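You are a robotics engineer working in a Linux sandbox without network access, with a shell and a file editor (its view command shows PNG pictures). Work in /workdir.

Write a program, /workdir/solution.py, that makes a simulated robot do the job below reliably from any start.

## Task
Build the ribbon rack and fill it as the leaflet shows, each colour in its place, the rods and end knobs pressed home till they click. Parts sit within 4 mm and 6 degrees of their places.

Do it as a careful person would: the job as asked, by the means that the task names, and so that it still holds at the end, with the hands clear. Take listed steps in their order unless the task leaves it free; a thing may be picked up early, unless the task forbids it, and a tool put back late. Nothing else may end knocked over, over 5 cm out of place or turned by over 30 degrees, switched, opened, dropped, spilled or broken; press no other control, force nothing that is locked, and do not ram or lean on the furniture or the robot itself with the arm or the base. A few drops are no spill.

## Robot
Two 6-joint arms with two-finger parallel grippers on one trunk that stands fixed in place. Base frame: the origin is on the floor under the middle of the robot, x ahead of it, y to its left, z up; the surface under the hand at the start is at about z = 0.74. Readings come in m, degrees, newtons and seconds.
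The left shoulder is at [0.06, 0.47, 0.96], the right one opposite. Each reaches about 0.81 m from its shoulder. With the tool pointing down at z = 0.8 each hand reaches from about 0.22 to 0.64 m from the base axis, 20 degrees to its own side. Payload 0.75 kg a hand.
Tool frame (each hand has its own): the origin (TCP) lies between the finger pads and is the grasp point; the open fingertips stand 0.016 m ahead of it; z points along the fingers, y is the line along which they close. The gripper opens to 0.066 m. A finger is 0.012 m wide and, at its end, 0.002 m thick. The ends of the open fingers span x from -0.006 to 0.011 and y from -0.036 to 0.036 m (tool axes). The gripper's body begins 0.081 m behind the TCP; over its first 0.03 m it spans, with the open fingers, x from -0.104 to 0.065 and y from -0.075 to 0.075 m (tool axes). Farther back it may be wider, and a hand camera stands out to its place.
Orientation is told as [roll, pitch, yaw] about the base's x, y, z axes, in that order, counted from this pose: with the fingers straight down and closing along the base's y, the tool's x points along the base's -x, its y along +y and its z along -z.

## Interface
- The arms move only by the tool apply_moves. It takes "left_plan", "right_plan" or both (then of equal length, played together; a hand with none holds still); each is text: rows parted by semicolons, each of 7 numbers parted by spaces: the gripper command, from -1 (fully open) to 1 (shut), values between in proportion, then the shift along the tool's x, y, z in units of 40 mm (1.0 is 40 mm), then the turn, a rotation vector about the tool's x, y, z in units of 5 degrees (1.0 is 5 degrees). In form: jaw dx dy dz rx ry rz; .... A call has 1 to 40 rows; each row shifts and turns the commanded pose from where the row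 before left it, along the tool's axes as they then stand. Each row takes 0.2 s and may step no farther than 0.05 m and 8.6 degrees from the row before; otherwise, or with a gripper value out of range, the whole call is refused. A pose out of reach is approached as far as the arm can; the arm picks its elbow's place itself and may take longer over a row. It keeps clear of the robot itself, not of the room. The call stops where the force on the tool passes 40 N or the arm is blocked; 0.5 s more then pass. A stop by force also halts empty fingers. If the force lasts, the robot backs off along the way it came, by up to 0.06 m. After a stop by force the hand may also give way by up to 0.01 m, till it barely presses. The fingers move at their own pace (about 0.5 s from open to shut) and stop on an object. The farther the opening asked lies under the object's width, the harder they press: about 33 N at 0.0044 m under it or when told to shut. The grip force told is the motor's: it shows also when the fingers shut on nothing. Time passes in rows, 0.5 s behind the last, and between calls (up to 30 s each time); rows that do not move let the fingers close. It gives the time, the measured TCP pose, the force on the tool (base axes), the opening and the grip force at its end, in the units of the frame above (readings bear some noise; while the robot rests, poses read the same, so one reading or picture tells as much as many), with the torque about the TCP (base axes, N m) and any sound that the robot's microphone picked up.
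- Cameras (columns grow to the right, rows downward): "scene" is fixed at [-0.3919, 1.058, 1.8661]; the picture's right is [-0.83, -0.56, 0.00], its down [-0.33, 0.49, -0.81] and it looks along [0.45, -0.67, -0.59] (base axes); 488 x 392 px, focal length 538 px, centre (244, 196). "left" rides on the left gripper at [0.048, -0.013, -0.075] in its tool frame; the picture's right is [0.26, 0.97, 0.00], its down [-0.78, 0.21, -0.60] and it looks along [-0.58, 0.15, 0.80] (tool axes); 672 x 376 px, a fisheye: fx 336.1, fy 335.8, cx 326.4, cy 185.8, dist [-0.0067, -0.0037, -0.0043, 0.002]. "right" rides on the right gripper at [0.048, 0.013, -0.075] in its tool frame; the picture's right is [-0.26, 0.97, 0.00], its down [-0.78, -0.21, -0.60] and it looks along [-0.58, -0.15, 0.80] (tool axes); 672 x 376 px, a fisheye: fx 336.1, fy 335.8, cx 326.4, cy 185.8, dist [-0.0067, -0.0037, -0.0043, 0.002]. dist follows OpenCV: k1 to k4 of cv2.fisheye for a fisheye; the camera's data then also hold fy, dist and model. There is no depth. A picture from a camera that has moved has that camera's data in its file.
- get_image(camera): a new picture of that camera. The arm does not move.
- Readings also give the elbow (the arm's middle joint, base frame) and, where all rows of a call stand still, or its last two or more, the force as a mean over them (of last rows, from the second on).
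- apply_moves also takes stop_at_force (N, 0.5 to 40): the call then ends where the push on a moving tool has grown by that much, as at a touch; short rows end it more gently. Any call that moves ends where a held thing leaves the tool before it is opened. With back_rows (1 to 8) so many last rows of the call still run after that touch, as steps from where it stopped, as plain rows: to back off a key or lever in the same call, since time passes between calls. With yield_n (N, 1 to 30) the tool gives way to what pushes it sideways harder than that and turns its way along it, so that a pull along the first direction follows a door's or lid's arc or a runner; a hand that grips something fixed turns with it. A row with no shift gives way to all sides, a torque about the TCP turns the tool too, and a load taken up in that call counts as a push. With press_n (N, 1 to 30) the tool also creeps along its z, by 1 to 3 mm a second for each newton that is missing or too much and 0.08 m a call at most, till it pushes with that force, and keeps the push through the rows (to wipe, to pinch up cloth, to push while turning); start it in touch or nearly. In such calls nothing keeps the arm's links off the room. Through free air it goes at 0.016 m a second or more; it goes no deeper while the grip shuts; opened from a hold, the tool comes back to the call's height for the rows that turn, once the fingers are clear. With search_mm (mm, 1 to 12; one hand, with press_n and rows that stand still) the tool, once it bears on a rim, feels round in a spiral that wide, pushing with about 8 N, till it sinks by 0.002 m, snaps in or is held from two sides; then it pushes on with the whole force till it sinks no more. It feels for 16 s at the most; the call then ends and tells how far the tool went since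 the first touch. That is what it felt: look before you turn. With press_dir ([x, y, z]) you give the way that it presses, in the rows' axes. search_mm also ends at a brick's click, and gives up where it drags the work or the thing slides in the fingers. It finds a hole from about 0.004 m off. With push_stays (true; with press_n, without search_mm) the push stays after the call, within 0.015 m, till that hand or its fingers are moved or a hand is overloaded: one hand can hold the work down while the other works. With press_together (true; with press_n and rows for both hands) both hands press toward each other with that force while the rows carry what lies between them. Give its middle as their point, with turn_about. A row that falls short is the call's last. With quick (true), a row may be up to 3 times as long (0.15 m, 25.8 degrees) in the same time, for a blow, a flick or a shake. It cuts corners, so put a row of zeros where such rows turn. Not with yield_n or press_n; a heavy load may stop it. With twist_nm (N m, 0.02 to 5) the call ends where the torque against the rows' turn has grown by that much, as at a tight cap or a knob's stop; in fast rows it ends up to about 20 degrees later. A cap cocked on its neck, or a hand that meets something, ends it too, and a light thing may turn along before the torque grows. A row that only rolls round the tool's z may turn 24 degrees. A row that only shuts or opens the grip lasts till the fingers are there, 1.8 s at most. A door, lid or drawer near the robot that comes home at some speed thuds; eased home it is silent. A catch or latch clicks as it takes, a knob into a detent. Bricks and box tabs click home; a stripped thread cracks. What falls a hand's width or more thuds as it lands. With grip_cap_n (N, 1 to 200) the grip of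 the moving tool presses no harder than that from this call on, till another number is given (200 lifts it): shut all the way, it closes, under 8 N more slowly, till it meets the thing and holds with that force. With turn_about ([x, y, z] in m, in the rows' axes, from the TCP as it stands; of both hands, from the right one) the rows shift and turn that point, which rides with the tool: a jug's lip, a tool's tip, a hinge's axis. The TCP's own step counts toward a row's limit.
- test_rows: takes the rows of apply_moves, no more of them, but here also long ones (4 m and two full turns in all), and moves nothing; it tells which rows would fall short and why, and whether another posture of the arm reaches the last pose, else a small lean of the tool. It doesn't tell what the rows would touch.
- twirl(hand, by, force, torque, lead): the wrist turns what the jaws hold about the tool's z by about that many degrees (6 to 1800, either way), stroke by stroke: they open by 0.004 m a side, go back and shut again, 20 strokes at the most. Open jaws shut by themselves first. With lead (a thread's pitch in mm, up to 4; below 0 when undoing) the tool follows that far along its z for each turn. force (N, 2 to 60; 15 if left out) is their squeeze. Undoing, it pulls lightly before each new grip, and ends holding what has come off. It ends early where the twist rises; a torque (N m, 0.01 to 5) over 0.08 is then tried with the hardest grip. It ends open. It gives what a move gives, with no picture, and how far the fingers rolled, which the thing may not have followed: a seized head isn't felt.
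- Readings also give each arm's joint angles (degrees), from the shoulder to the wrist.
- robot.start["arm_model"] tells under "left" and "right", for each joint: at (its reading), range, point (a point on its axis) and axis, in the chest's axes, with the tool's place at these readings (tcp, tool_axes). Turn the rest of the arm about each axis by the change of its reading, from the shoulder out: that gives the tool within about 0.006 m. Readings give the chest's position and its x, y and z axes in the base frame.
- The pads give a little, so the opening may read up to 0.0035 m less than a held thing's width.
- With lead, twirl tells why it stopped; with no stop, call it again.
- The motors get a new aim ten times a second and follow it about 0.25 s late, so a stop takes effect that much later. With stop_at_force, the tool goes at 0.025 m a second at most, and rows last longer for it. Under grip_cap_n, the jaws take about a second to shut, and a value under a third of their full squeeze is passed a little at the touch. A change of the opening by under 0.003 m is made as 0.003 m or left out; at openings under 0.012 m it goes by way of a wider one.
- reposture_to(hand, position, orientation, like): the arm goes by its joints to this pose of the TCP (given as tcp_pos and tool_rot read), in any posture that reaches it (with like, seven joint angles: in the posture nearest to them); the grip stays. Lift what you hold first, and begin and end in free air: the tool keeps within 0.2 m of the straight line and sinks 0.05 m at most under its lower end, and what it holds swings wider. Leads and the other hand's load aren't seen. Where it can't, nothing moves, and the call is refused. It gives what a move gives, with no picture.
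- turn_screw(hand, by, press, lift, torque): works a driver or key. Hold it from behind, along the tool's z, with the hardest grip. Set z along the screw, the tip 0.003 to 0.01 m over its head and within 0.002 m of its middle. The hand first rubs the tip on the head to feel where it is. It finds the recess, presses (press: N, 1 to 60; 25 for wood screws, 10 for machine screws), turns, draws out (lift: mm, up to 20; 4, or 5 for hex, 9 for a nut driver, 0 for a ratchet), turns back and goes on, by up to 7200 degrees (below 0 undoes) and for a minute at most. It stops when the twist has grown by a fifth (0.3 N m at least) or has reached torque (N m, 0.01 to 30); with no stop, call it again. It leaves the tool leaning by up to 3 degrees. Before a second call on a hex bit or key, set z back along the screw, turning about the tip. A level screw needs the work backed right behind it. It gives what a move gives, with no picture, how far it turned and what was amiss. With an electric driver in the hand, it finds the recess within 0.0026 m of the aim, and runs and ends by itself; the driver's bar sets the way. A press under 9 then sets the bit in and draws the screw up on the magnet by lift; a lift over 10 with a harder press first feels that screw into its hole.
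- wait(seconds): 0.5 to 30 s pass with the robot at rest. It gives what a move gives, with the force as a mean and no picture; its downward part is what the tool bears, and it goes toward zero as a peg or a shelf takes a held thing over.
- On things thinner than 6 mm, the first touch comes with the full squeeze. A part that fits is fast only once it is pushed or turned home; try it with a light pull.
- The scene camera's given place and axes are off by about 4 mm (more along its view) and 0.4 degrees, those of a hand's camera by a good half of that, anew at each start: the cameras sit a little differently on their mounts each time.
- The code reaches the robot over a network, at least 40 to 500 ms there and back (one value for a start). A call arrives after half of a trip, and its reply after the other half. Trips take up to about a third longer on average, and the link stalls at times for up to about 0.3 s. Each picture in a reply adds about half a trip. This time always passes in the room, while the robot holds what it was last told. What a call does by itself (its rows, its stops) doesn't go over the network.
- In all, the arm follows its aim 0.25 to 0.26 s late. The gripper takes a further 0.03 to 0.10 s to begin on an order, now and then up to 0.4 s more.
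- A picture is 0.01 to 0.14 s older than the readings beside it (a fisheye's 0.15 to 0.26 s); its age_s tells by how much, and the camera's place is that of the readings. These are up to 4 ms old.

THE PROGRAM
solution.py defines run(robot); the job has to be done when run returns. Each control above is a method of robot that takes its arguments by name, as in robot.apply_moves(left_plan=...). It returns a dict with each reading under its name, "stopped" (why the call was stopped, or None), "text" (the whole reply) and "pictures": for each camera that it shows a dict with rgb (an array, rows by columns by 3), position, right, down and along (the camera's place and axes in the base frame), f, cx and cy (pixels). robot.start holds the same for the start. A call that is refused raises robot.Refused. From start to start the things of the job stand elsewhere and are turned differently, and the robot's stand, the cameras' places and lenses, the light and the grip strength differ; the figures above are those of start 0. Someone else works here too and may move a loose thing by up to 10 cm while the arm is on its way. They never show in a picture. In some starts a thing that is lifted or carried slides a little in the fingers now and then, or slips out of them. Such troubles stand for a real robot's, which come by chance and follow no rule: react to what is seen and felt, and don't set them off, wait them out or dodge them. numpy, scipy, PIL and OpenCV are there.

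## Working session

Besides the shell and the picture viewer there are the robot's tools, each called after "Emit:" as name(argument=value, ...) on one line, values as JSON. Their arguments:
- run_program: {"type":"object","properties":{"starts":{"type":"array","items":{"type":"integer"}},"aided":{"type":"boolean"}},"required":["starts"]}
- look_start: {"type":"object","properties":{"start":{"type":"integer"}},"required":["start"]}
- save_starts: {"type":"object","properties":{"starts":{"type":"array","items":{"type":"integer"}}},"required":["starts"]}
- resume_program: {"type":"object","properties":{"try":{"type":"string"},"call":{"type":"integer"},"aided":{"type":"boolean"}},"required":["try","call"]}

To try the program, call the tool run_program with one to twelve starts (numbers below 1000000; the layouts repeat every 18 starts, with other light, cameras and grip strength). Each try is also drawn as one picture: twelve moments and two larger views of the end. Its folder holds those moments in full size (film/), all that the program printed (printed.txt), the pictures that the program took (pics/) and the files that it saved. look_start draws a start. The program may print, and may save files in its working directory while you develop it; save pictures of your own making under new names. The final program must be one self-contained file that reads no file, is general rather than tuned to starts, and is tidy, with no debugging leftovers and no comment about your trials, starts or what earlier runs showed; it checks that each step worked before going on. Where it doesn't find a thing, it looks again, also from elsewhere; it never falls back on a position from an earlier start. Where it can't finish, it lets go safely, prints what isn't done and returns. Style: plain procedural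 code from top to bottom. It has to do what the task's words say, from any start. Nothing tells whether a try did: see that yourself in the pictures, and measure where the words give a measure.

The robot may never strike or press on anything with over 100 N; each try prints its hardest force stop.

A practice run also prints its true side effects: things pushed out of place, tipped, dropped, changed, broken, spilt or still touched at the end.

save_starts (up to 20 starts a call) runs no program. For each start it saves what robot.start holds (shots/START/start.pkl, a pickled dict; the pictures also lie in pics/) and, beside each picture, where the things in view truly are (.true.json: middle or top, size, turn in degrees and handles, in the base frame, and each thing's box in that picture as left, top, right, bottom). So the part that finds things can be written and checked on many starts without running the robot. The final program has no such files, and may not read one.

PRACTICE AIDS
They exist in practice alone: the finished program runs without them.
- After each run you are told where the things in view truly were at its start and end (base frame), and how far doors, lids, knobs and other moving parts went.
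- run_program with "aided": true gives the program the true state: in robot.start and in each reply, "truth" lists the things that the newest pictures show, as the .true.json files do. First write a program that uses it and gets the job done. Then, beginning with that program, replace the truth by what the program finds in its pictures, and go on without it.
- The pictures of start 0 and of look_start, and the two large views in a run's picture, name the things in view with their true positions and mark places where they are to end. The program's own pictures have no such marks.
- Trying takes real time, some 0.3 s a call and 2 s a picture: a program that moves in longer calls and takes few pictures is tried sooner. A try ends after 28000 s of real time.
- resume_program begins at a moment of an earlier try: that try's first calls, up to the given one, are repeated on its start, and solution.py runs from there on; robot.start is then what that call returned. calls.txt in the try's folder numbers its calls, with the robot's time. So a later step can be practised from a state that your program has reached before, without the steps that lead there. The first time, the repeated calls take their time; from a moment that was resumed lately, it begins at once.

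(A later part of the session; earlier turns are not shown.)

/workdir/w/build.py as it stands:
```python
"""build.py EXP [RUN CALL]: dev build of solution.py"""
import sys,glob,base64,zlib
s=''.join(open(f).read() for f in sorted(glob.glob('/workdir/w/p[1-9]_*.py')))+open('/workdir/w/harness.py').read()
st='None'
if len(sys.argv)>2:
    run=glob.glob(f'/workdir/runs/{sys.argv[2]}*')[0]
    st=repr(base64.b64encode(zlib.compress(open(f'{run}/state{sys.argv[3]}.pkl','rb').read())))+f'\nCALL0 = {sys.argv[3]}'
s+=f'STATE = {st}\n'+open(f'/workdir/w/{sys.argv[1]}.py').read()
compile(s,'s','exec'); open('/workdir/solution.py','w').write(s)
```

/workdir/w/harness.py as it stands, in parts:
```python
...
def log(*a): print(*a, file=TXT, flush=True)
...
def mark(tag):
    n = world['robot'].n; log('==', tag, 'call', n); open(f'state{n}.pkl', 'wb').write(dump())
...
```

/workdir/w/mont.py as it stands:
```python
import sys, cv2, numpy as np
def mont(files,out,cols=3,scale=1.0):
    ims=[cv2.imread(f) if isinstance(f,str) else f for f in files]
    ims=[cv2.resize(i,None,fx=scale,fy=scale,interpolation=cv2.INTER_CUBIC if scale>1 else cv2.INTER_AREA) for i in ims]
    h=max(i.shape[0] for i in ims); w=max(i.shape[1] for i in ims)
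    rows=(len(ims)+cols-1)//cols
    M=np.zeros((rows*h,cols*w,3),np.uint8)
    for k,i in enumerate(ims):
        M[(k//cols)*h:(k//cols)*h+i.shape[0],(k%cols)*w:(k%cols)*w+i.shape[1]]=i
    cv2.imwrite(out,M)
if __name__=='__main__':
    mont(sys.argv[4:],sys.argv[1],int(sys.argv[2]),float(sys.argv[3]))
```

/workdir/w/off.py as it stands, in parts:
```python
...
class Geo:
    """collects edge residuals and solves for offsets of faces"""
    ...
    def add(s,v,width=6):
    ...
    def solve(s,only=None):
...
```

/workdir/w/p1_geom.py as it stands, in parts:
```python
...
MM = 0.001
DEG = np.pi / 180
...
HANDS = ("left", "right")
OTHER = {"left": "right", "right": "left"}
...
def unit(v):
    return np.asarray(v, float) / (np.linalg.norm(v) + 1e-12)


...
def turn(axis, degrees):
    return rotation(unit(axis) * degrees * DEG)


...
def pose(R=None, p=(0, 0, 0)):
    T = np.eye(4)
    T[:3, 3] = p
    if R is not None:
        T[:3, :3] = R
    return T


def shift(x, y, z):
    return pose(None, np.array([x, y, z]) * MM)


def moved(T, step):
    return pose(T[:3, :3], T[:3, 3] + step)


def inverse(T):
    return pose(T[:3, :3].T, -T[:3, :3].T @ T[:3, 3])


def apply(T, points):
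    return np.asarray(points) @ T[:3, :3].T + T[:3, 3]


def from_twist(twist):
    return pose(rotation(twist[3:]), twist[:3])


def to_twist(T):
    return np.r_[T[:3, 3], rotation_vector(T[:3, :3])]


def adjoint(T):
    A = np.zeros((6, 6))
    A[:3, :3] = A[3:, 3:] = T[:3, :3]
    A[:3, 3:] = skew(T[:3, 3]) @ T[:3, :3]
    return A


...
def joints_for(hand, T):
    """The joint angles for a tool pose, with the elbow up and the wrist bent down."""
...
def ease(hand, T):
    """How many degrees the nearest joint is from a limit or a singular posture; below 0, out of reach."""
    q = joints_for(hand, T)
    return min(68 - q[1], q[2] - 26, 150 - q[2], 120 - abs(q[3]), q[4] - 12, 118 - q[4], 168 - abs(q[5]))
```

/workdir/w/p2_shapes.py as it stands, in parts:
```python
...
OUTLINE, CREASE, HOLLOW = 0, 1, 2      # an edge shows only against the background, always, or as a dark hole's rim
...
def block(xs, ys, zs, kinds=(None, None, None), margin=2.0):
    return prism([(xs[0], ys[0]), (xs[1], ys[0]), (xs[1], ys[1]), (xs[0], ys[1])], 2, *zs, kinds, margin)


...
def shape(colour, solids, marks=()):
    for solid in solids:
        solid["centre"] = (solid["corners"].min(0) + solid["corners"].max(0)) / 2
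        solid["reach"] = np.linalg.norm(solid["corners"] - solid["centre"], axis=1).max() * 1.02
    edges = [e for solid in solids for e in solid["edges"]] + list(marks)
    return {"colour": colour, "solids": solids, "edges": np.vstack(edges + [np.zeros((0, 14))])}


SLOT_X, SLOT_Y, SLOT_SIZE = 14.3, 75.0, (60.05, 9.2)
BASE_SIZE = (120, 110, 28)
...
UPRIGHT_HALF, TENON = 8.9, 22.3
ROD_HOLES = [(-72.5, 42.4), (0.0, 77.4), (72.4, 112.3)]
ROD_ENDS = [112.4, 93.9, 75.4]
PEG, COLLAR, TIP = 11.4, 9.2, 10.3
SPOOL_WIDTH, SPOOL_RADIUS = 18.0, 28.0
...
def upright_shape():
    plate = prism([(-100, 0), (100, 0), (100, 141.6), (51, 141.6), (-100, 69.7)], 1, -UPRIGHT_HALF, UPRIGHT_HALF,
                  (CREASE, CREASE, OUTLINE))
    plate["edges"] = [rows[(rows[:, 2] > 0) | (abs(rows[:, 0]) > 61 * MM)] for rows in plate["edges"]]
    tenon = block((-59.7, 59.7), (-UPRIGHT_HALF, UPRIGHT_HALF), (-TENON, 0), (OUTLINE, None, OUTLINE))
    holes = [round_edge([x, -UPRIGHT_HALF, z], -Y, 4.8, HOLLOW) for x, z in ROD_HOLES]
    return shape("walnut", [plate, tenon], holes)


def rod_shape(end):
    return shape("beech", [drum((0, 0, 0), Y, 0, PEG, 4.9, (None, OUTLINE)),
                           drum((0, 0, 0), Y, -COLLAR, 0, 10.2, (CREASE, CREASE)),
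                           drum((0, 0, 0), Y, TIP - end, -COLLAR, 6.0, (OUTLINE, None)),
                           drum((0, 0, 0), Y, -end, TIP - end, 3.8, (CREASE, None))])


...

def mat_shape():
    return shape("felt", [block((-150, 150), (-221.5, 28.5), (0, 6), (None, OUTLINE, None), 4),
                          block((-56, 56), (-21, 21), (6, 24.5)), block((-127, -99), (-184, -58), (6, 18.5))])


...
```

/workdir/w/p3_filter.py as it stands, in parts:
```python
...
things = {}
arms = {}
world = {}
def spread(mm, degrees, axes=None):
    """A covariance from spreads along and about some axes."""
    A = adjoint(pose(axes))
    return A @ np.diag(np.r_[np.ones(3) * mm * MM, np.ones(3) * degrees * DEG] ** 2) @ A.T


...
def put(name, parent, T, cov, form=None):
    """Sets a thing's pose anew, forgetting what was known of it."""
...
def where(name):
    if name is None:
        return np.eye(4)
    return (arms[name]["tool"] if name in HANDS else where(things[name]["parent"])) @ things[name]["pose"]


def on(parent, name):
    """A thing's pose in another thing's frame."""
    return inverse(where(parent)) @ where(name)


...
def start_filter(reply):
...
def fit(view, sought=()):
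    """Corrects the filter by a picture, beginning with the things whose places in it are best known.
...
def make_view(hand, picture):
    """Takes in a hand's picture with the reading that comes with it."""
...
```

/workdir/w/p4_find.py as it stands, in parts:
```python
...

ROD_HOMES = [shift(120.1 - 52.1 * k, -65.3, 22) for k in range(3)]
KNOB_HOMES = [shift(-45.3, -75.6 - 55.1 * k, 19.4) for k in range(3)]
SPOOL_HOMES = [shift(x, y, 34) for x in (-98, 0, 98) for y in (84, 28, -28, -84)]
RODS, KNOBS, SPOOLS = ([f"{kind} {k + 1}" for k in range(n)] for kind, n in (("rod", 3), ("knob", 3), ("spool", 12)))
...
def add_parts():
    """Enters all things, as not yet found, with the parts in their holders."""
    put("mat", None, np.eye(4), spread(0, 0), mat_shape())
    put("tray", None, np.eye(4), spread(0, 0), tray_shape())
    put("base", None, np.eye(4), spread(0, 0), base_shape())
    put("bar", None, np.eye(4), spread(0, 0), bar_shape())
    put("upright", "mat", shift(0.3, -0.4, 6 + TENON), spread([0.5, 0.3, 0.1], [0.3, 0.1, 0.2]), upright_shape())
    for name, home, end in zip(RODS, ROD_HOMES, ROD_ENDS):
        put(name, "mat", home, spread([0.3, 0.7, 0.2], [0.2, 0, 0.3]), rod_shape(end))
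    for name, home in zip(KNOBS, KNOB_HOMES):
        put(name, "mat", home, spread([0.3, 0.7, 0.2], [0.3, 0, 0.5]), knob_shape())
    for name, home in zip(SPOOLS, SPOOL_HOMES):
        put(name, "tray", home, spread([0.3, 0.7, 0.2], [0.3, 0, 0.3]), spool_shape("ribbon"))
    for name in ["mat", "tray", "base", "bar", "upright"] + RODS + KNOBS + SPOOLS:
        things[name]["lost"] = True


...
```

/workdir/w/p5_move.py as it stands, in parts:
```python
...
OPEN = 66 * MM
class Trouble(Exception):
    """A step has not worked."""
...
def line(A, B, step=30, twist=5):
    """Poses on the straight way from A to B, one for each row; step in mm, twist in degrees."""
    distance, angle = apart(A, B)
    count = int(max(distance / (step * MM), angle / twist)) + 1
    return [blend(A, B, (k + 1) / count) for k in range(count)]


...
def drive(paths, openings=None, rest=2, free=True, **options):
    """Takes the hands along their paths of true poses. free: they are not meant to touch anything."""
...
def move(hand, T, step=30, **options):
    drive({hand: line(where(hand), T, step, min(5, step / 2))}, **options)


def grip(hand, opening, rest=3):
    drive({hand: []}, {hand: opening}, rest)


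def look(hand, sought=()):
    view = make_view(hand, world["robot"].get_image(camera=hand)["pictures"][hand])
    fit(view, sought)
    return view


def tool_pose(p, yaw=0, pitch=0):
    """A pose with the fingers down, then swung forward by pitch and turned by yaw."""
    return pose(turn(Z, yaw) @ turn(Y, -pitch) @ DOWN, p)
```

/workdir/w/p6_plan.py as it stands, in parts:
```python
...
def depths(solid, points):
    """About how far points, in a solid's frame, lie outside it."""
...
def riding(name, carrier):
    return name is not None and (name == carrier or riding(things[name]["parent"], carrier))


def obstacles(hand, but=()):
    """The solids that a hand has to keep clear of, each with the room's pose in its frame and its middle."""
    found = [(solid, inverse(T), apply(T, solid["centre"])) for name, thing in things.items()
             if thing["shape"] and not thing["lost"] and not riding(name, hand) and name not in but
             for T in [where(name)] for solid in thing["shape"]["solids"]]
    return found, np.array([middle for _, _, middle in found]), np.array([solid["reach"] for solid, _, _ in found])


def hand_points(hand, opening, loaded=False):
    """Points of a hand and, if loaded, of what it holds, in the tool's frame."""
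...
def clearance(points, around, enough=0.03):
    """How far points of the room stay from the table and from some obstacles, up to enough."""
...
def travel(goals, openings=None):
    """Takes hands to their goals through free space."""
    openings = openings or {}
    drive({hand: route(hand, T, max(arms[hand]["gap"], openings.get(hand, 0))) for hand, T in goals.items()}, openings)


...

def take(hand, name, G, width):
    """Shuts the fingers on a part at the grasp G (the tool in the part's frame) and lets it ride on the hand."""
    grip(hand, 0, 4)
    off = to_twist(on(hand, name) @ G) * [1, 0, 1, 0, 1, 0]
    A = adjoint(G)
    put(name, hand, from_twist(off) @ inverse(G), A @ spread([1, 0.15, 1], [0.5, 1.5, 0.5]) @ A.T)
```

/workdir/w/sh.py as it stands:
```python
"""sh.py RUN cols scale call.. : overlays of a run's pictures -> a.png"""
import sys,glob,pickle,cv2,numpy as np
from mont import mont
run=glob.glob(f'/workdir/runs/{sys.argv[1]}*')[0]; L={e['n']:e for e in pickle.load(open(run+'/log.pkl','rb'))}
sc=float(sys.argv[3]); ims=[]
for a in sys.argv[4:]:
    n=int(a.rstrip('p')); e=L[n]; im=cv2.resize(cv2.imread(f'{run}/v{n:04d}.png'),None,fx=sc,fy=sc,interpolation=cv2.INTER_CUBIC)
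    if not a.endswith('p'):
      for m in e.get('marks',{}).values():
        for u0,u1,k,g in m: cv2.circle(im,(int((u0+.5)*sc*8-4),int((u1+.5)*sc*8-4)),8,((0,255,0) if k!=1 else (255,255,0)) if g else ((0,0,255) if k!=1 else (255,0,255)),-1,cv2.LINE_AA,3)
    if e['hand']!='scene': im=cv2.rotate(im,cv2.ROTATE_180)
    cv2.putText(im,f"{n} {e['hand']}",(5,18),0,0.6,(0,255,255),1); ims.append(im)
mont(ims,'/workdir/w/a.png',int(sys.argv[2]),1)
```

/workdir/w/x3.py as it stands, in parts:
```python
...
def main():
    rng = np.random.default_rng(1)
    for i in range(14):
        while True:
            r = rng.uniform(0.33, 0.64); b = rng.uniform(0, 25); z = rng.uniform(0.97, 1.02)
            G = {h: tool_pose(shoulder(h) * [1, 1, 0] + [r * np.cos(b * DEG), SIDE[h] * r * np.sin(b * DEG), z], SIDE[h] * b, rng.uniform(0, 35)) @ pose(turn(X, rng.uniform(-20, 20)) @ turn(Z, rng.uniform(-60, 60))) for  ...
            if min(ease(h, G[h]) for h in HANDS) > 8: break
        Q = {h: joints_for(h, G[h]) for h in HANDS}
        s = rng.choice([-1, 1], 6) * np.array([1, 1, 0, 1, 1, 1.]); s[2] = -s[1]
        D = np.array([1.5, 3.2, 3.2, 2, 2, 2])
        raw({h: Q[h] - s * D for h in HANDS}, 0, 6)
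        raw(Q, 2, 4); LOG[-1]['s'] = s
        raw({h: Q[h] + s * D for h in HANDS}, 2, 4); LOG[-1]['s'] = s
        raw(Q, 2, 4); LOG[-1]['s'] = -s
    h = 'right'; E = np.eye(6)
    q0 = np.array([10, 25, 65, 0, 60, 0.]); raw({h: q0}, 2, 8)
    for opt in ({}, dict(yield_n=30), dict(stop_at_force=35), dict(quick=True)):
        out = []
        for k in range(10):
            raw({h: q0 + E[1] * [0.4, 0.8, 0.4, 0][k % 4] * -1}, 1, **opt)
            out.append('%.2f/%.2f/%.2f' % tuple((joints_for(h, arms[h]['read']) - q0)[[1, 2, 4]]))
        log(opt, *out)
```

```bash
cat /workdir/runs/013*/log.txt | cut -c1-170 | grep -v " see "
```

```text
try 0 1.5 0
  #34 l t40 n2 at [466. -17. 877.] err [-0.4  0.2 -3.2  0.2  0.3 -0.1] F [6.0, -9.7, -3.7] gap 17.8 g 33.0
  #35 l t41 n2 at [466. -17. 869.] err [-0.4 -0.2 -2.4 -0.1  0.2 -0.1] F [-2.6, 4.6, -2.1] gap 17.8 g 33.2
    before [-0.8  1.7  0.7 -0.   0.1 -0.2]
  #37 l t43 n4 at [467. -17. 861.] err [ 0.4  0.1  0.9 -0.1 -0.1 -0.2] F [1.1, -2.6, 0.0] gap 17.8 g 32.6
    after [ 0.4  1.1 -8.4  0.1 -0.2 -0.2]
[438.78 -92.39 767.96]
  #39 l t45 n3 at [468. -19. 875.] err [ 1.  -1.9  2.8 -0.3  0.1  0.2] F [6.0, -11.0, -4.5] gap 17.8 g 33.0
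try 0 -3 0
  #40 l t47 n2 at [467. -21. 881.] err [-0.2  0.1  0.3 -0.1  0.2  0.3] F [-7.5, 11.2, -4.2] gap 17.8 g 32.7
  #41 l t48 n3 at [466. -21. 872.] err [-0.6 -0.3  0.5 -0.1  0.3  0.2] F [1.0, -1.6, 0.7] gap 17.8 g 32.7
    before [-1.5 -4.7  3.6 -0.2  0.2  0.4]
  #43 l t51 n5 at [468. -23. 869.] err [ 0.6 -2.5  9.1 -0.7 -0.7  0. ] F [-0.1, -5.8, 12.6] gap 17.8 g 33.0
    after [ 1.5 -5.   0.2 -0.1 -0.1 -0.2]
[438.75 -92.36 767.96]
  #45 l t53 n3 at [468. -24. 886.] err [ 0.2 -1.7  4.6 -0.6  0.   0. ] F [8.5, -13.5, -3.5] gap 17.8 g 33.2
try 3 0 0
  #46 l t54 n2 at [469. -18. 878.] err [-0.8  0.  -2.9  0.1  0.1 -0. ] F [7.4, -12.1, -3.3] gap 17.8 g 33.4
  #47 l t56 n2 at [467. -16. 868.] err [-1.9  1.2 -3.5  0.2  0.2 -0.1] F [-6.8, 10.6, -3.2] gap 17.8 g 33.5
    before [ 0.8  1.2 -0.5  0.3  0.2 -0.2]
  #49 l t58 n3 at [468. -19. 867.] err [-1.4 -1.6  7.3 -0.  -0.4 -0.4] F [-5.6, 1.0, 9.8] gap 17.8 g 33.1
    after [ 1.7 -1.1 -1.5  0.6 -0.  -0.1]
[438.73 -92.35 767.96]
  #51 l t60 n4 at [468. -19. 878.] err [ 0.1  0.1 -1.5  0.1  0.3  0.2] F [-0.6, 0.7, -6.8] gap 17.8 g 32.5
try 0 0 2
  #52 l t62 n1 at [467. -18. 880.] err [ 0.4 -1.3 -0.3 -0.2  0.1 -0. ] F [7.0, -9.7, -3.5] gap 17.8 g 32.9
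  #53 l t63 n3 at [467. -16. 872.] err [ 0.4  0.3  0.1 -0.2 -0.1  0.1] F [0.8, 0.1, -1.2] gap 17.8 g 33.4
    before [ 0.4  0.4  3.2  0.  -0.1  1.9]
  #55 l t66 n5 at [469. -17. 867.] err [ 2.4 -0.8  7.6  0.1 -0.9 -0.7] F [1.0, -3.8, 12.0] gap 17.8 g 32.9
    after [ 2.1 -0.4 -1.7  0.3  0.3  1. ]
[438.7  -92.35 767.96]
  #57 l t68 n3 at [468. -18. 878.] err [-0.2 -0.2 -1.5  0.1  0.3  0.3] F [1.1, -1.3, -6.8] gap 17.8 g 32.9
try 0 4.5 0
  #58 l t69 n2 at [465. -12. 880.] err [-0.5 -0.1 -1.1 -0.1  0.1  0.1] F [7.4, -12.1, -3.8] gap 17.8 g 33.2
  #59 l t71 n2 at [465. -13. 874.] err [-0.8 -0.6  2.1  0.   0.1  0. ] F [0.9, -1.7, 0.1] gap 17.8 g 33.2
    before [-1.7  4.2  5.2 -0.2  0.7 -0.4]
  #61 l t73 n5 at [466. -15. 864.] err [ 0.5 -2.6  4.1 -0.4 -0.1 -0.4] F [3.4, -2.2, 0.2] gap 17.8 g 32.9
    after [ 0.6  1.2 -4.8 -0.6 -0.2 -0.6]
[438.69 -92.35 767.96]
  #63 l t75 n4 at [465. -15. 874.] err [-0.6  0.6 -1.4  0.2  0.3 -0.2] F [0.3, 0.1, -6.6] gap 17.8 g 32.4
try 0 0 0
  #64 l t77 n2 at [465. -17. 882.] err [-0.4  0.3  1.2 -0.2  0.1 -0.1] F [-7.3, 11.0, -3.3] gap 17.8 g 33.6
  #65 l t78 n3 at [465. -17. 870.] err [-0.7  0.4 -1.3  0.3  0.3 -0.1] F [-2.7, 2.3, -1.3] gap 17.8 g 33.1
    before [-0.9  0.6  1.7  0.2  0.  -0.2]
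  #67 l t81 n4 at [468. -17. 863.] err [ 2.1  0.3  2.9 -0.  -0.5 -0.5] F [1.3, -0.6, 1.6] gap 17.8 g 33.0
    after [ 1.4  0.8 -6.  -0.   0.6 -0.6]
[438.68 -92.33 767.96]
  #69 l t83 n4 at [468. -16. 873.] err [ 0.4  0.3 -1.8  0.2  0.4  0.4] F [0.0, 1.1, -6.2] gap 17.8 g 32.8
  #70 l t84 n1 at [465. -17. 871.] err [-0.3  0.1 -0.6 -0.4  0.1 -0.1] F [6.9, -10.8, -3.9] gap 17.8 g 32.9
  #71 l t86 n4 at [467. -17. 859.] err [ 1.6  0.2  2.2  0.2 -0.4 -0.3] F [1.3, 2.0, 0.2] gap 17.8 g 33.1
  #72 l t88 n5 at [467. -17. 848.] err [ 2.   0.2  5.   0.2 -0.4 -0.5] F [-2.3, 1.5, 3.5] gap 17.8 g 32.7
  #73 l t90 n3 at [467. -18. 847.] err [ 1.4 -0.6 10.1  0.3 -0.8 -0.6] F [-5.3, 6.6, 10.0] gap 17.8 g 32.7
  #74 l t92 n5 at [467. -19. 847.] err [ 1.6 -1.3 16.   0.2 -1.  -0.8] F [-6.4, 3.9, 17.7] gap 17.8 g 33.1
  #75 l t94 n6 at [467. -19. 847.] err [ 1.6 -1.5 21.9  0.1 -1.3 -0.8] F [-14.2, 13.6, 18.5] gap 17.8 g 32.9
  #76 l t97 n7 at [468. -19. 846.] err [ 2.5 -2.  27.4 -0.  -1.6 -0.9] F [-14.1, 14.9, 22.5] gap 17.8 g 32.6
  #77 l t98 n2 at [467. -17. 849.] err [ 1.7  0.2 -0.3 -0.  -0.2 -0.5] F [6.6, -7.3, -7.7] gap 17.8 g 33.7
  #78 l t100 n3 at [465. -17. 857.] err [ 0.3  0.1 -1.5  0.3  0.1 -0.4] F [1.5, -0.7, -7.0] gap 17.8 g 32.7
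    pulled [  0.4   0.3 -11.1   0.2  -0.6  -0.3]
  #80 l t102 n4 at [467. -17. 847.] err [ 1.3 -0.1  4.3 -0.  -0.4 -0.4] F [-4.0, 4.8, 4.3] gap 17.8 g 33.3
  #81 l t105 n0 at [467. -17. 847.] err  F [1.5, -1.8, -0.5] gap 44.8 g 0.1
  #82 l t107 n3 at [425. -16. 917.] err [-0.5 -0.6  1.6 -0.3  0.1  0.1] F [5.1, -9.3, -1.3] gap 44.8 g 0.1
    end [  1.3   0.2 -21.7   0.1  -0.1  -0.3]
== end call 84
```

```bash
cd /workdir/w; cat > crop.py <<'E'
"""crop.py cols scale RUN:call:x0:y0:x1:y1 (coordinates in the turned picture)"""
import sys,glob,cv2,numpy as np
from mont import mont
ims=[]; sc=float(sys.argv[2])
for a in sys.argv[3:]:
    r,n,*b=a.split(':'); b=list(map(int,b)); im=cv2.rotate(cv2.imread(glob.glob(f'/workdir/runs/{r}*/v{int(n):04d}.png')[0]),cv2.ROTATE_180)[b[1]:b[3],b[0]:b[2]]
    ims.append(cv2.resize((255*(im/255.)**0.65).astype(np.uint8),None,fx=sc,fy=sc,interpolation=cv2.INTER_CUBIC))
mont(ims,'/workdir/w/a.png',int(sys.argv[1]),1)
E
python3 crop.py 2 3 012:20:400:230:640:376 012:24:400:230:640:376 006:60:90:0:330:146 006:16:170:30:410:176 012:29:0:190:240:336 006:60:240:0:480:146
```

```text
(no output)
```

View /workdir/w/a.png

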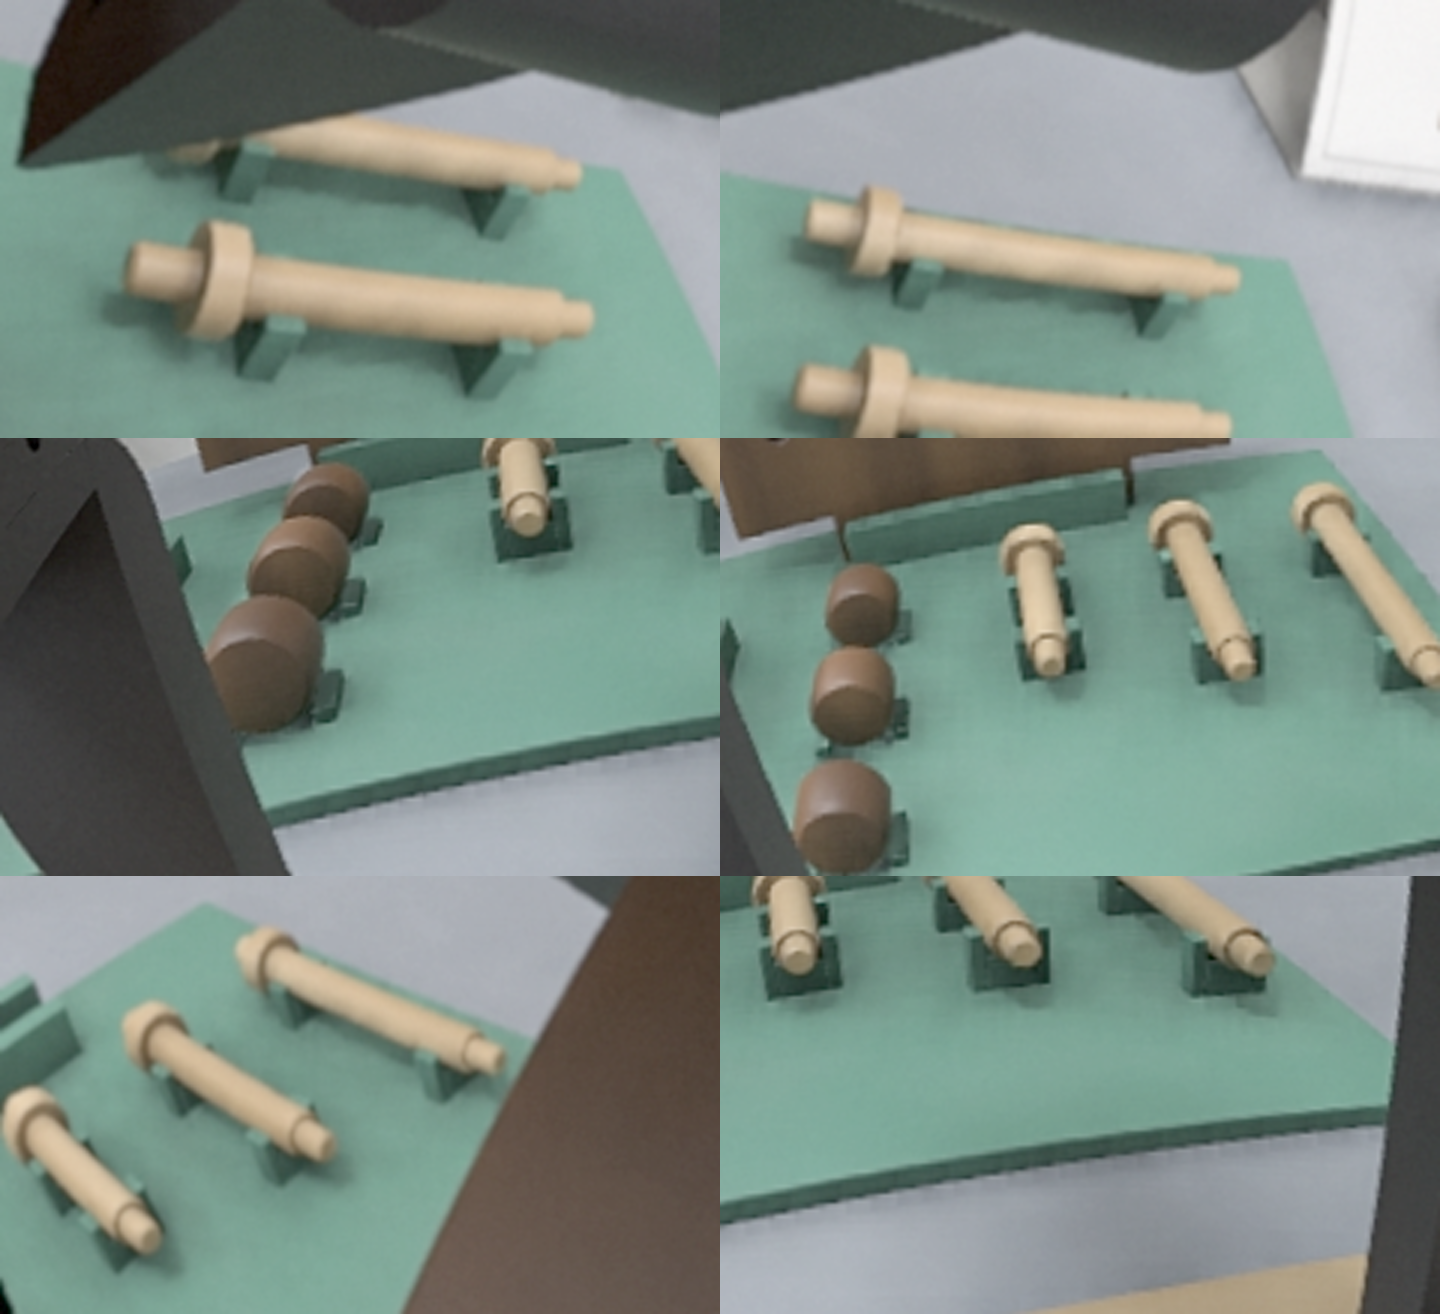

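```bash
cd /workdir/w; cat >> off.py <<'E'
import zlib,types
def undump(b):
    T, A, W = pickle.loads(b)
    for n, t in T.items():
        c = t.pop('colour'); things[n].update(t)
        if c and things[n]['shape']: things[n]['shape']['colour'] = c
    for h in A: arms[h].update(A[h])
    world.update(W)
_logs={}
def runlog(rn):
    run=glob.glob(f'/workdir/runs/{rn}*')[0]
    if run not in _logs: _logs[run]={e['n']:e for e in pickle.load(open(run+'/log.pkl','rb'))}
    return run,_logs[run]
def load(rn,n):
    "the filter as it was at picture n of a run, and the view"
    run,L=runlog(rn); e=L[n]
    start_filter(pickle.load(open('/workdir/shots/7/start.pkl','rb'))); add_parts(); undump(zlib.decompress(e['state']))
    p=dict(e['picture']); p['rgb']=cv2.imread(f'{run}/v{n:04d}.png')[:,:,::-1]
    return make_view(e['hand'],p)
def tw(T): return to_twist(T) * np.r_[[1e3] * 3, [1 / DEG] * 3]
E
cat > geo.py <<'E'
exec(open('/workdir/w/off.py').read())
g=Geo()
for a in sys.argv[2:]:
    rn,*ns=a.split(':'); run,L=runlog(rn)
    for n in (map(int,ns) if ns else [n for n,e in L.items() if e['name']=='get_image']):
        v=load(rn,n); fit(v); g.add(v)
g.solve(sys.argv[1].split(','))
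E
python3 geo.py rod,upright,base,knob 012:15:16:18:20:22:24:26:27:29:30:32:33:35:37:39 013
```

```text
base: [0. 0. 1.] 0.0 +0.08 | [0. 1. 0.] -110.0 +0.28 | [0. 1. 0.] 110.0 +0.44 | [0. 1. 0.] 65.8 -0.24 | [0. 1. 0.] 84.2 -0.94 | [1. 0. 0.] -120.0 -0.02 | [1. 0. 0.] -45.8 -0.24 | [1. 0. 0.] 120.0 +0.02 | [1. 0. 0.] 74.4 +0.04 | hole-105,40 x +0.75 | hole-105,40 y -0.24 | r 3.4 -0.45 | 
rod: [0. 1. 0.] -112.4 -0.16 | [0. 1. 0.] -83.6 -0.49 | [0. 1. 0.] -9.2 +0.27 | [0. 1. 0.] -93.9 -0.21 | [0. 1. 0.] 0.0 -1.15 | [0. 1. 0.] 11.4 -1.17 | r 10.2 -0.04 | r 3.8 -0.16 | r 4.9 -0.15 | r 6.0 -0.21 | 
upright: [-0.4  0.   0.9] 105.9 +0.03 | [0. 0. 1.] -22.3 +0.01 | [0. 0. 1.] 0.0 -0.11 | [0. 0. 1.] 141.6 -0.05 | [0. 1. 0.] -8.9 +0.05 | [0. 1. 0.] 8.9 +0.02 | [1. 0. 0.] -100.0 +0.16 | [1. 0. 0.] -59.7 -0.31 | [1. 0. 0.] 100.0 +0.03 | [1. 0. 0.] 59.7 +0.40 | hole-72,-9 x +0.39 | hole-72,-9 z -0.43 | hole0,-9 x +0.06 | hole0,-9 z -0.77 | hole72,-9 x +0.17 | hole72,-9 z -0.37 | r 4.8 +0.38 | 
```

```bash
cd /workdir/w; python3 - <<'E'
s=open('p2_shapes.py').read()
s=s.replace("ROD_HOLES = [(-72.5, 42.4), (0.0, 77.4), (72.4, 112.3)]","ROD_HOLES = [(-72.3, 42.0), (0.0, 77.0), (72.3, 112.0)]")
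s=s.replace("ROD_ENDS = [112.4, 93.9, 75.4]","ROD_ENDS = [111.4, 92.9, 74.4]").replace("PEG, COLLAR, TIP = 11.4, 9.2, 10.3","PEG, COLLAR, TIP = 11.4, 7.9, 10.0")
s=s.replace("0, PEG, 4.9,","0, PEG, 4.75,").replace("-COLLAR, 6.0,","-COLLAR, 5.85,").replace("TIP - end, 3.8,","TIP - end, 3.65,").replace("-Y, 4.8, HOLLOW","-Y, 5.1, HOLLOW").replace("(-59.7, 59.7)","(-60, 60)")
s=s.replace("SLOT_X, SLOT_Y, SLOT_SIZE = 14.3, 75.0, (60.05, 9.2)","SLOT_X, SLOT_Y, SLOT_SIZE = 14.3, 74.7, (60.15, 9.1)")
s=s.replace('''def mat_shape():
    return shape("felt", [block((-150, 150), (-221.5, 28.5), (0, 6), (None, OUTLINE, None), 4),
                          block((-56, 56), (-21, 21), (6, 24.5)), block((-127, -99), (-184, -58), (6, 18.5))])
''','''ROD_HOMES = [(120.1 - 52.1 * k, -66.4, 22) for k in range(3)]
KNOB_HOMES = [(-45.3, -75.6 - 55.1 * k, 19.4) for k in range(3)]
BAR_HOME = (-112.3, -121.3, 41.7)


def mat_shape():
    cradles = [block((x - 10.5, x + 10.5), (y - s - 3.5, y - s + 3.5), (6, 20))
               for (x, y, _), end in zip(ROD_HOMES, ROD_ENDS) for s in (17, end - 19)]
    cradles += [block((x - 14, x + 14), (y - 7, y + 7), (6, 10)) for x, y, _ in KNOB_HOMES]
    return shape("felt", [block((-150, 150), (-221.5, 28.5), (0, 6), (None, OUTLINE, None), 4),
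                          block((-56, 56), (-16, 16), (6, 24.5)), block((-127, -99), (-184, -58), (6, 18.5))] + cradles)
''')
open('p2_shapes.py','w').write(s)
s=open('p4_find.py').read()
s=s.replace('''ROD_HOMES = [shift(120.1 - 52.1 * k, -65.3, 22) for k in range(3)]
KNOB_HOMES = [shift(-45.3, -75.6 - 55.1 * k, 19.4) for k in range(3)]
SPOOL_HOMES = [shift(x, y, 34) for''','''SPOOL_HOMES = [(x, y, 34) for''').replace('"mat", home,','"mat", shift(*home),').replace('"tray", home,','"tray", shift(*home),')
open('p4_find.py','w').write(s)
s=open('p6_plan.py').read()
s=s[:s.index('def take(')]
open('p6_plan.py','w').write(s.rstrip()+'\n')
E
cat > p7_grasp.py <<'E'


# ---------------------------------------------------------------- grasps
# A grasp is the tool's pose in a part's frame. A style is a grasp with the part's width there and a cost;
# it stands for all the grasps that the part's symmetries make of it.

ROLLS = [pose(turn(Y, angle)) for angle in range(0, 360, 10)]


def style(place, yaw, lean, depth, width, cost, side=np.eye(4)):
    """place: the point between the pads, in mm; depth: how far that lies ahead of the TCP."""
    G = shift(*place) @ side @ tool_pose((0, 0, 0), yaw, lean) @ shift(-2.5, 0, -depth)
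    return {"grasp": G, "width": width * MM, "opening": min(OPEN, (width + 17) * MM), "cost": cost}


def styles(name):
    """The ways to hold a part, and its symmetries."""
    if name in SPOOLS:
        return ([style((0, 0, 0), 90, lean, depth, 56, abs(lean - 15) / 100) for lean, depth in ((0, 6), (12, 6), (22, 6), (45, 11), (60, 11))],
                ROLLS + [R @ pose(turn(X, 180)) for R in ROLLS])
    if name in KNOBS:
        return [style((0, -1, 0), yaw, lean, 10, 25, abs(lean - 35) / 200)
                for yaw, leans in ((90, (0, 20, 35, 50)), (-90, (0, 20, 35, 50))) for lean in leans], ROLLS
    if name in RODS:
        end = ROD_ENDS[RODS.index(name)]
        return ([style((0, -4, 0), -90, lean, 8, 20.3, 0) for lean in (0, 15, 30)]
                + [style((0, -s, 0), yaw, lean, 9, 11.7, (35 - lean) / 200)
                   for s in (37, end - 37) for yaw in (90, -90) for lean in (0, 20, 35)]), ROLLS
    if name == "upright":
        return [style((12, 0, 92), 0, lean, 5, 17.8, abs(lean - 25) / 200) for lean in (0, 15, 25, 35, 45)], [np.eye(4)]


def merit(hand, T, points, around):
    """From below 0 (not possible) to 1: how well a tool pose, and the way to it along the fingers, suits a hand."""
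    eased = ease(hand, T)
    if eased > 0:
        eased = min(eased, ease(hand, T @ shift(0, 0, -50)) + 5)
    if eased <= 0:
        return -1
    clear = min(clearance(apply(T @ shift(0, 0, -back), points), around, 0.012) + back * 0.1 * MM for back in (0, 20, 45))
    tips = clearance(apply(T, points[points[:, 2] < -0.03]), around)
    return min(eased / 30, 1) ** 0.5 * np.clip(min((clear - MM) / (4 * MM), (tips - 4 * MM) / (14 * MM)), -1, 1)


def grasp_options(hand, name, T):
    """For each style, with the part at T: its merit and its best grasp."""
    ways, symmetries = styles(name)
    before, things[name]["pose"] = things[name]["pose"], inverse(where(things[name]["parent"])) @ T
    around = obstacles(hand, [other for other in things if other != name and riding(other, OTHER[hand])])
    things[name]["pose"] = before
    options = []
    for way in ways:
        points = hand_points(hand, way["opening"])
        grasps = [S @ way["grasp"] for S in symmetries]
        merits = [merit(hand, T @ G, points, around) - way["cost"] - 0.1 * (1 + (T @ G)[2, 2]) if (T @ G)[2, 2] < -0.2 else -1
                  for G in grasps]
        options.append(dict(way, merit=max(merits), grasp=grasps[int(np.argmax(merits))]))
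    return options


def hand_solids(hand, G, opening):
    """A hand's solids as obstacles, with its tool at G."""
    parts = [(things[hand]["shape"], G)]
    parts += [(things[f"{hand} finger {side}"]["shape"], G @ pose(None, Y * side * opening / 2)) for side in (-1, 1)]
    found = [(solid, inverse(T), apply(T, solid["centre"])) for form, T in parts for solid in form["solids"]]
    return found, np.array([middle for _, _, middle in found]), np.array([solid["reach"] for solid, _, _ in found])


def meeting(grasps):
    """The best pose in the air for a part that both hands hold by these grasps, and its merit."""
    left, right = (grasps[hand][:3, 2] for hand in HANDS)
    own = np.column_stack([unit(left + right), unit(left - right), np.cross(unit(left + right), unit(left - right))])
    level = np.column_stack([-Z, -Y, np.cross(Z, Y)])
    poses = [pose(turn(Y, -ahead) @ turn(Z, yaw) @ turn(X, bank) @ level @ own.T, [x, 0, 0.99])
             for x in (0.33, 0.39) for ahead in (0, 25) for yaw in (-30, 0, 30) for bank in (-15, 15)]
    merits = [min(ease(hand, T @ G @ shift(0, 0, -back)) for hand, G in grasps.items() for back in (0, 70)) for T in poses]
    return poses[int(np.argmax(merits))], max(merits) / 30


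def plan_carry(name, goal, hands=HANDS):
    """How to get a part to its goal in one of these hands: a list of steps, each a hand, a style with the
    grasp to take and the grasp as it is counted from then on, and the pose at which it is passed over."""
    ends = {hand: grasp_options(hand, name, goal) for hand in hands}
    starts = {hand: grasp_options(hand, name, where(name)) for hand in HANDS}
    best = max(((min(a["merit"], b["merit"]), [(hand, a, b["grasp"], None)]) for hand in hands
                for a, b in zip(starts[hand], ends[hand])), key=lambda plan: plan[0])
    if best[0] > 0.4:
        return best[1]
    up = pose(None, 2 * Z)
    for taker in hands:
        giver = OTHER[taker]
        for a in sorted(starts[giver], key=lambda way: -way["merit"])[:5]:
            around = hand_solids(giver, up @ a["grasp"], a["width"] + 0.008)
            for b in sorted(ends[taker], key=lambda way: -way["merit"])[:4]:
                points = hand_points(taker, b["opening"])
                for S in styles(name)[1][::2]:
                    G = S @ b["grasp"]
                    worth = 0.8 * min(a["merit"], b["merit"]) + 0.1 * (a["merit"] + b["merit"]) - 0.2
                    if worth <= max(best[0], 0) or not -0.5 < G[:3, 2] @ a["grasp"][:3, 2] < 0.6:
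                        continue
                    clear = clearance(apply(up @ G, points), around)
                    bodies = clearance(apply(up @ G, points[points[:, 2] < -0.04]), around, 0.05)
                    worth *= min(1, clear / (5 * MM), (bodies - 0.01) / 0.03)
                    if worth > max(best[0], 0):
                        T, room = meeting({giver: a["grasp"], taker: G})
                        if worth * min(room, 1) > best[0]:
                            best = worth * min(room, 1), [(giver, a, a["grasp"], None), (taker, dict(b, grasp=G), b["grasp"], T)]
    if best[0] <= 0:
        raise Trouble(f"there is no way to carry the {name}")
    return best[1]


def close_in(hand, name, way, counted):
    """From before a grasp: looks, moves in, shuts the fingers and lets the part ride on the hand."""
    G = way["grasp"]
    look(hand, [name])
    move(hand, where(name) @ G @ shift(0, 0, -24), 20)
    look(hand, [name])
    move(hand, where(name) @ G, 10)
    grip(hand, 0, 4)
    if abs(arms[hand]["gap"] - way["width"] + MM) > 3 * MM:
        raise Trouble(f"the {name} is not between the fingers")
    off = to_twist(on(hand, name) @ G) * [1, 0, 1, 0, 1, 0]
    A = adjoint(counted)
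    put(name, hand, from_twist(off) @ inverse(counted), A @ spread([1, 0.15, 1], [0.4, 1.5, 0.4]) @ A.T)


def let_go(hand, opening, back=50):
    grip(hand, opening, 2)
    move(hand, where(hand) @ shift(0, 0, -back), 15)


def fetch(name, goal, hands=HANDS):
    """Picks a part up so that it can be put at its goal. Gives the hand that holds it."""
    for hand, way, counted, place in plan_carry(name, goal, hands):
        before = way["grasp"] @ shift(0, 0, -65)
        log("step", hand, name, "merit", round(way["merit"], 2), "G", tw(way["grasp"]), "q", joints_for(hand, (where(name) if place is None else place) @ way["grasp"]))
        if place is None:
            travel({hand: where(name) @ before}, {hand: way["opening"]})
            close_in(hand, name, way, counted)
            move(hand, moved(where(hand), Z * 0.035), 12)
        else:
            giver = OTHER[hand]
            travel({giver: place @ on(name, giver), hand: place @ before}, {hand: way["opening"]})
            look(giver, [name])
            close_in(hand, name, way, counted)
            let_go(giver, arms[giver]["gap"] + 0.014)
            look(giver, [name])
        look(hand, [name])
    return hand


def plan_brace(hand, spot, other_tool, other_opening):
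    """The tool's pose on the upright at which its shut fingertips bear on the back, behind a spot."""
    U, points = where("upright"), hand_points(hand, 0)
    around = obstacles(hand, [name for name in things if riding(name, OTHER[hand])] + ["upright"])
    other = hand_solids(OTHER[hand], other_tool, other_opening)
    best = 0, None
    for yaw in range(-135, -44, 15):
        for lean in (45, 55, 65):
            T = tool_pose((0, 0, 0), yaw, lean)
            turned = apply(T, points)
            tip = turned[np.argmin(turned[:, 1] + 9 * (points[:, 2] < 0.01))]
            T = moved(T, np.array([spot[0], UPRIGHT_HALF, spot[1]]) * MM - tip)
            plate = min(depths(things["upright"]["shape"]["solids"][0], apply(T, points[points[:, 2] < -0.03])).min() / 0.02, 1)
            worth = min(merit(hand, U @ T, points, around), plate, (clearance(apply(U @ T, points[points[:, 2] < -0.03]), other, 0.06) - 0.01) / 0.04)
            worth -= abs(yaw + 90) / 400
            if worth > best[0]:
                best = worth, T
    log("brace", best[0], tw(best[1]), joints_for(hand, U @ best[1]))
    return best[1]
E
cat > x7.py <<'E'
def info(tag, A, B): log('   ', tag, tw(inverse(A) @ B).round(1))
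def main():
    for k in range(3): put(RODS[k], 'mat', shift(*ROD_HOMES[k]), spread([0.3, 0.7, 0.2], [0.2, 0, 0.3]))
    k = 0; name = RODS[k]; h, o = 'right', 'left'
    seat = shift(ROD_HOLES[k][0], -UPRIGHT_HALF, ROD_HOLES[k][1])
    t = time.time(); fetch(name, where('upright') @ seat, ['right']); mark('held')
    goal = lambda d: where('upright') @ seat @ shift(0, -d, 0) @ on(name, h)
    B = plan_brace(o, ROD_HOLES[k], goal(0), 0.012)
    brace = lambda d: where('upright') @ shift(0, d, 0) @ B
    travel({o: brace(30)}, {o: 0}); look(o)
    travel({h: goal(45)}); look(h, [name])
    drive({o: line(where(o), brace(5), 10), h: line(where(h), goal(PEG + 7), 10)}); look(o); look(h, [name])
    mark('before')
E
python3 build.py x7 013 84
```

```text
(no output)
```

Emit:
resume_program(try="013_start7", call=84)

```text
start 7: the program ran to its end; ended at 146 s after 26 calls; force stops 0; side effects: spool rack rod long is still touched; picture: runs/014_start7/film.png
truly, at the start (base frame, m): rack base middle [0.439, -0.089, 0.754], turned -92.0 degrees; rack upright middle [0.447, 0.315, 0.828], turned -3.0 degrees; ribbon spool middle [0.437, -0.386, 0.774], turned -1.0 degrees; ribbon spool middle [0.534, -0.444, 0.774], turned -1.0 degrees; ribbon spool middle [0.339, -0.384, 0.774], turned -1.0 degrees; ribbon spool middle [0.536, -0.332, 0.774], turned -1.0 degrees; ribbon spool middle [0.435, -0.498, 0.774], turned -1.0 degrees; ribbon spool middle [0.338, -0.44, 0.774], turned -1.0 degrees; ribbon spool middle [0.535, -0.388, 0.774], turned -1.0 degrees; ribbon spool middle [0.337, -0.496, 0.774], turned -1.0 degrees; ribbon spool middle [0.438, -0.33, 0.774], turned -1.0 degrees; ribbon spool middle [0.533, -0.5, 0.774], turned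 -1.0 degrees; ribbon spool middle [0.34, -0.328, 0.774], turned -1.0 degrees; ribbon spool middle [0.436, -0.442, 0.774], turned -1.0 degrees; guide bar middle [0.329, 0.202, 0.768], turned -93.0 degrees; long rod middle [0.56, 0.195, 0.762], turned -3.0 degrees
truly, at the end (base frame, m): rack base middle [0.439, -0.089, 0.754], turned -92.0 degrees; rack upright middle [0.457, -0.015, 0.828], turned -2.0 degrees; ribbon spool middle [0.534, -0.444, 0.774], turned -1.0 degrees; ribbon spool middle [0.339, -0.384, 0.774], turned -1.0 degrees; ribbon spool middle [0.536, -0.332, 0.774], turned -1.0 degrees; ribbon spool middle [0.435, -0.498, 0.774], turned -1.0 degrees; ribbon spool middle [0.338, -0.44, 0.774], turned -1.0 degrees; ribbon spool middle [0.535, -0.388, 0.774], turned -1.0 degrees; ribbon spool middle [0.438, -0.33, 0.774], turned -1.0 degrees; ribbon spool middle [0.533, -0.5, 0.774], turned -1.0 degrees; ribbon spool middle [0.34, -0.328, 0.774], turned -1.0 degrees; ribbon spool middle [0.436, -0.442, 0.774], turned -1.0 degrees; guide bar middle [0.33, 0.202, 0.768], turned -93.0 degrees; long rod middle [0.382, -0.087, 0.809], turned -6.0 degrees; end knob middle [0.4, 0.244, 0.759], turned -4.0 degrees; medium rod middle [0.51, 0.208, 0.762], turned -3.0 degrees
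calls 110 real 35
```

```bash
cat /workdir/runs/014*/log.txt | cut -c1-190
```

```text
step left rod 1 merit 0.78 G [ -1.39  -6.5    7.88 122.05 122.05  10.68] q [ 26.55  47.47  73.06  -5.2   50.42 -63.26]
  #85 l t114 n19 at [550. 236. 835.] err [ 1.5 -0.8  1.6  0.1 -0.  -0.3] F [1.3, -1.0, 2.5] gap 37.7 g 0.0
  #86 l see mat:76/0.97 base:27/0.89 up:17/1.00 rod1:119/0.87 rod2:60/0.78 rod3:60/0.75 knob1:16/0.50
  #87 l t116 n3 at [555. 236. 793.] err [-0.2 -0.4 -0.5  0.3  0.3 -0.1] F [-7.4, 2.3, 1.4] gap 37.7 g 0.1
  #88 l see mat:102/0.96 base:17/0.94 rod1:140/0.87 rod2:36/0.53 rod3:41/0.80
  #89 l t118 n3 at [562. 234. 773.] err [ 2.5 -1.7  2.5 -0.4 -0.7 -0.1] F [-2.3, -0.2, 2.0] gap 37.7 g 0.1
  #90 l t120 n0 at [562. 234. 772.] err  F [-5.9, 4.1, 2.1] gap 20.4 g 33.0
  #91 l t121 n3 at [561. 235. 806.] err [-0.6  0.5 -0.8  0.1  0.2  0.1] F [-1.9, 1.1, -4.0] gap 20.4 g 33.0
  #92 l see mat:71/0.46 base:6/0.67 rod1:127/0.87 rod2:62/0.73 rod3:65/0.82 knob2:10/0.40
step right rod 1 merit 0.98 G [  8.81 -77.51   0.    49.01 -94.15 -94.15] q [ 36.73  16.29  98.58  68.49  73.77 -14.44]
  #93 l t125 n12 at [ 324.   -2. 1003.] err [-0.   0.2  2.9 -0.   0.  -0. ] F [3.4, -5.5, 0.5] gap 20.4 g 33.3
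  #93 r t125 n11 at [ 331. -117. 1045.] err [-0.2  0.7 -1.4 -0.2 -0.1  0.2] F [1.1, 0.9, -1.7] gap 28.9 g 0.1
  #94 l see tray:32/0.94 base:63/1.00 rod1:127/0.88 s2:5/1.00 s3:3/0.67 s5:7/1.00 s8:6/1.00 s9:30/0.93 s10:11/0.91
  #95 r see mat:62/1.00 base:59/1.00 up:12/1.00 rod1:78/0.92 rod2:21/0.95 rod3:21/0.95 knob1:10/1.00
  #96 r t128 n3 at [ 309.  -84. 1028.] err [-0.9 -0.6 -1.  -0.4  0.2  0.3] F [0.8, 0.0, 2.6] gap 28.9 g 0.1
  #97 r see mat:52/1.00 base:40/0.90 rod1:96/0.88 rod2:21/0.90 rod3:21/0.95 knob1:12/1.00
  #98 r t130 n3 at [ 300.  -67. 1018.] err [-0.1 -0.3 -1.4 -0.1  0.2  0.1] F [2.9, -0.1, 1.1] gap 28.9 g 0.0
  #99 r t132 n0 at [ 299.  -66. 1018.] err  F [-0.6, -0.6, 3.5] gap 10.4 g 32.9
  #100 l t133 n0 at [ 321.   -2. 1002.] err  F [3.9, -6.9, 1.1] gap 34.4 g 0.0
  #101 l t135 n4 at [ 308.   24. 1045.] err [ 0.7  0.9  1.9 -0.1 -0.2  0.2] F [3.8, -4.8, 1.1] gap 34.4 g 0.1
  #102 l see f-1:74/0.82 tray:45/0.98 base:56/0.95 rod1:118/0.81 s1:18/0.94 s2:6/0.83 s3:6/0.00 s4:7/0.86 s5:27/0.89 s6:18/0.89 s7:18/0.78 s8:16/0.94 s9:30/0.97 s10:18/1.00 s11:5/1.00
  #103 r see mat:31/1.00 base:31/0.97 rod1:66/0.88
== held call 103
brace 0.9457131668747958 [-72.3   22.56  49.86  94.15  94.15 -49.01] [  42.09   40.23   96.31   88.9    38.83 -123.14]
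  #104 l t140 n14 at [387.  37. 819.] err [ 0.7 -0.9  0.4 -0.2 -0.2  0. ] F [-3.1, 3.0, 1.8] gap 0.0 g 22.7
  #105 l see f-1:69/0.06 f1:77/0.49 base:142/1.00 up:78/0.99
  #106 r t144 n13 at [ 381. -145.  818.] err [-0.1 -0.1 -1.2  0.2  0.1 -0.4] F [2.5, 0.4, 1.8] gap 10.4 g 33.2
  #107 r see base:61/0.95 up:16/1.00 rod1:56/0.88
  #108 l t146 n3 at [384.  13. 817.] err [-1.   0.4 -1.8 -0.1 -0.1 -0.3] F [-4.9, 4.8, 2.2] gap 0.0 g 23.1
  #108 r t146 n3 at [ 381. -118.  818.] err [-0.4  0.6 -0.9  0.   0.1 -0.2] F [-2.9, -3.4, 2.0] gap 10.4 g 32.7
  #109 l see f-1:69/0.04 f1:77/0.49 base:135/0.99 up:84/0.99
  #110 r see base:55/0.98 up:15/1.00 rod1:56/0.89
== before call 110
== end call 110
```

```bash
cd /workdir/w; python3 sh.py 014 2 1.0 88 92 97 102 109 110
```

```text
(no output)
```

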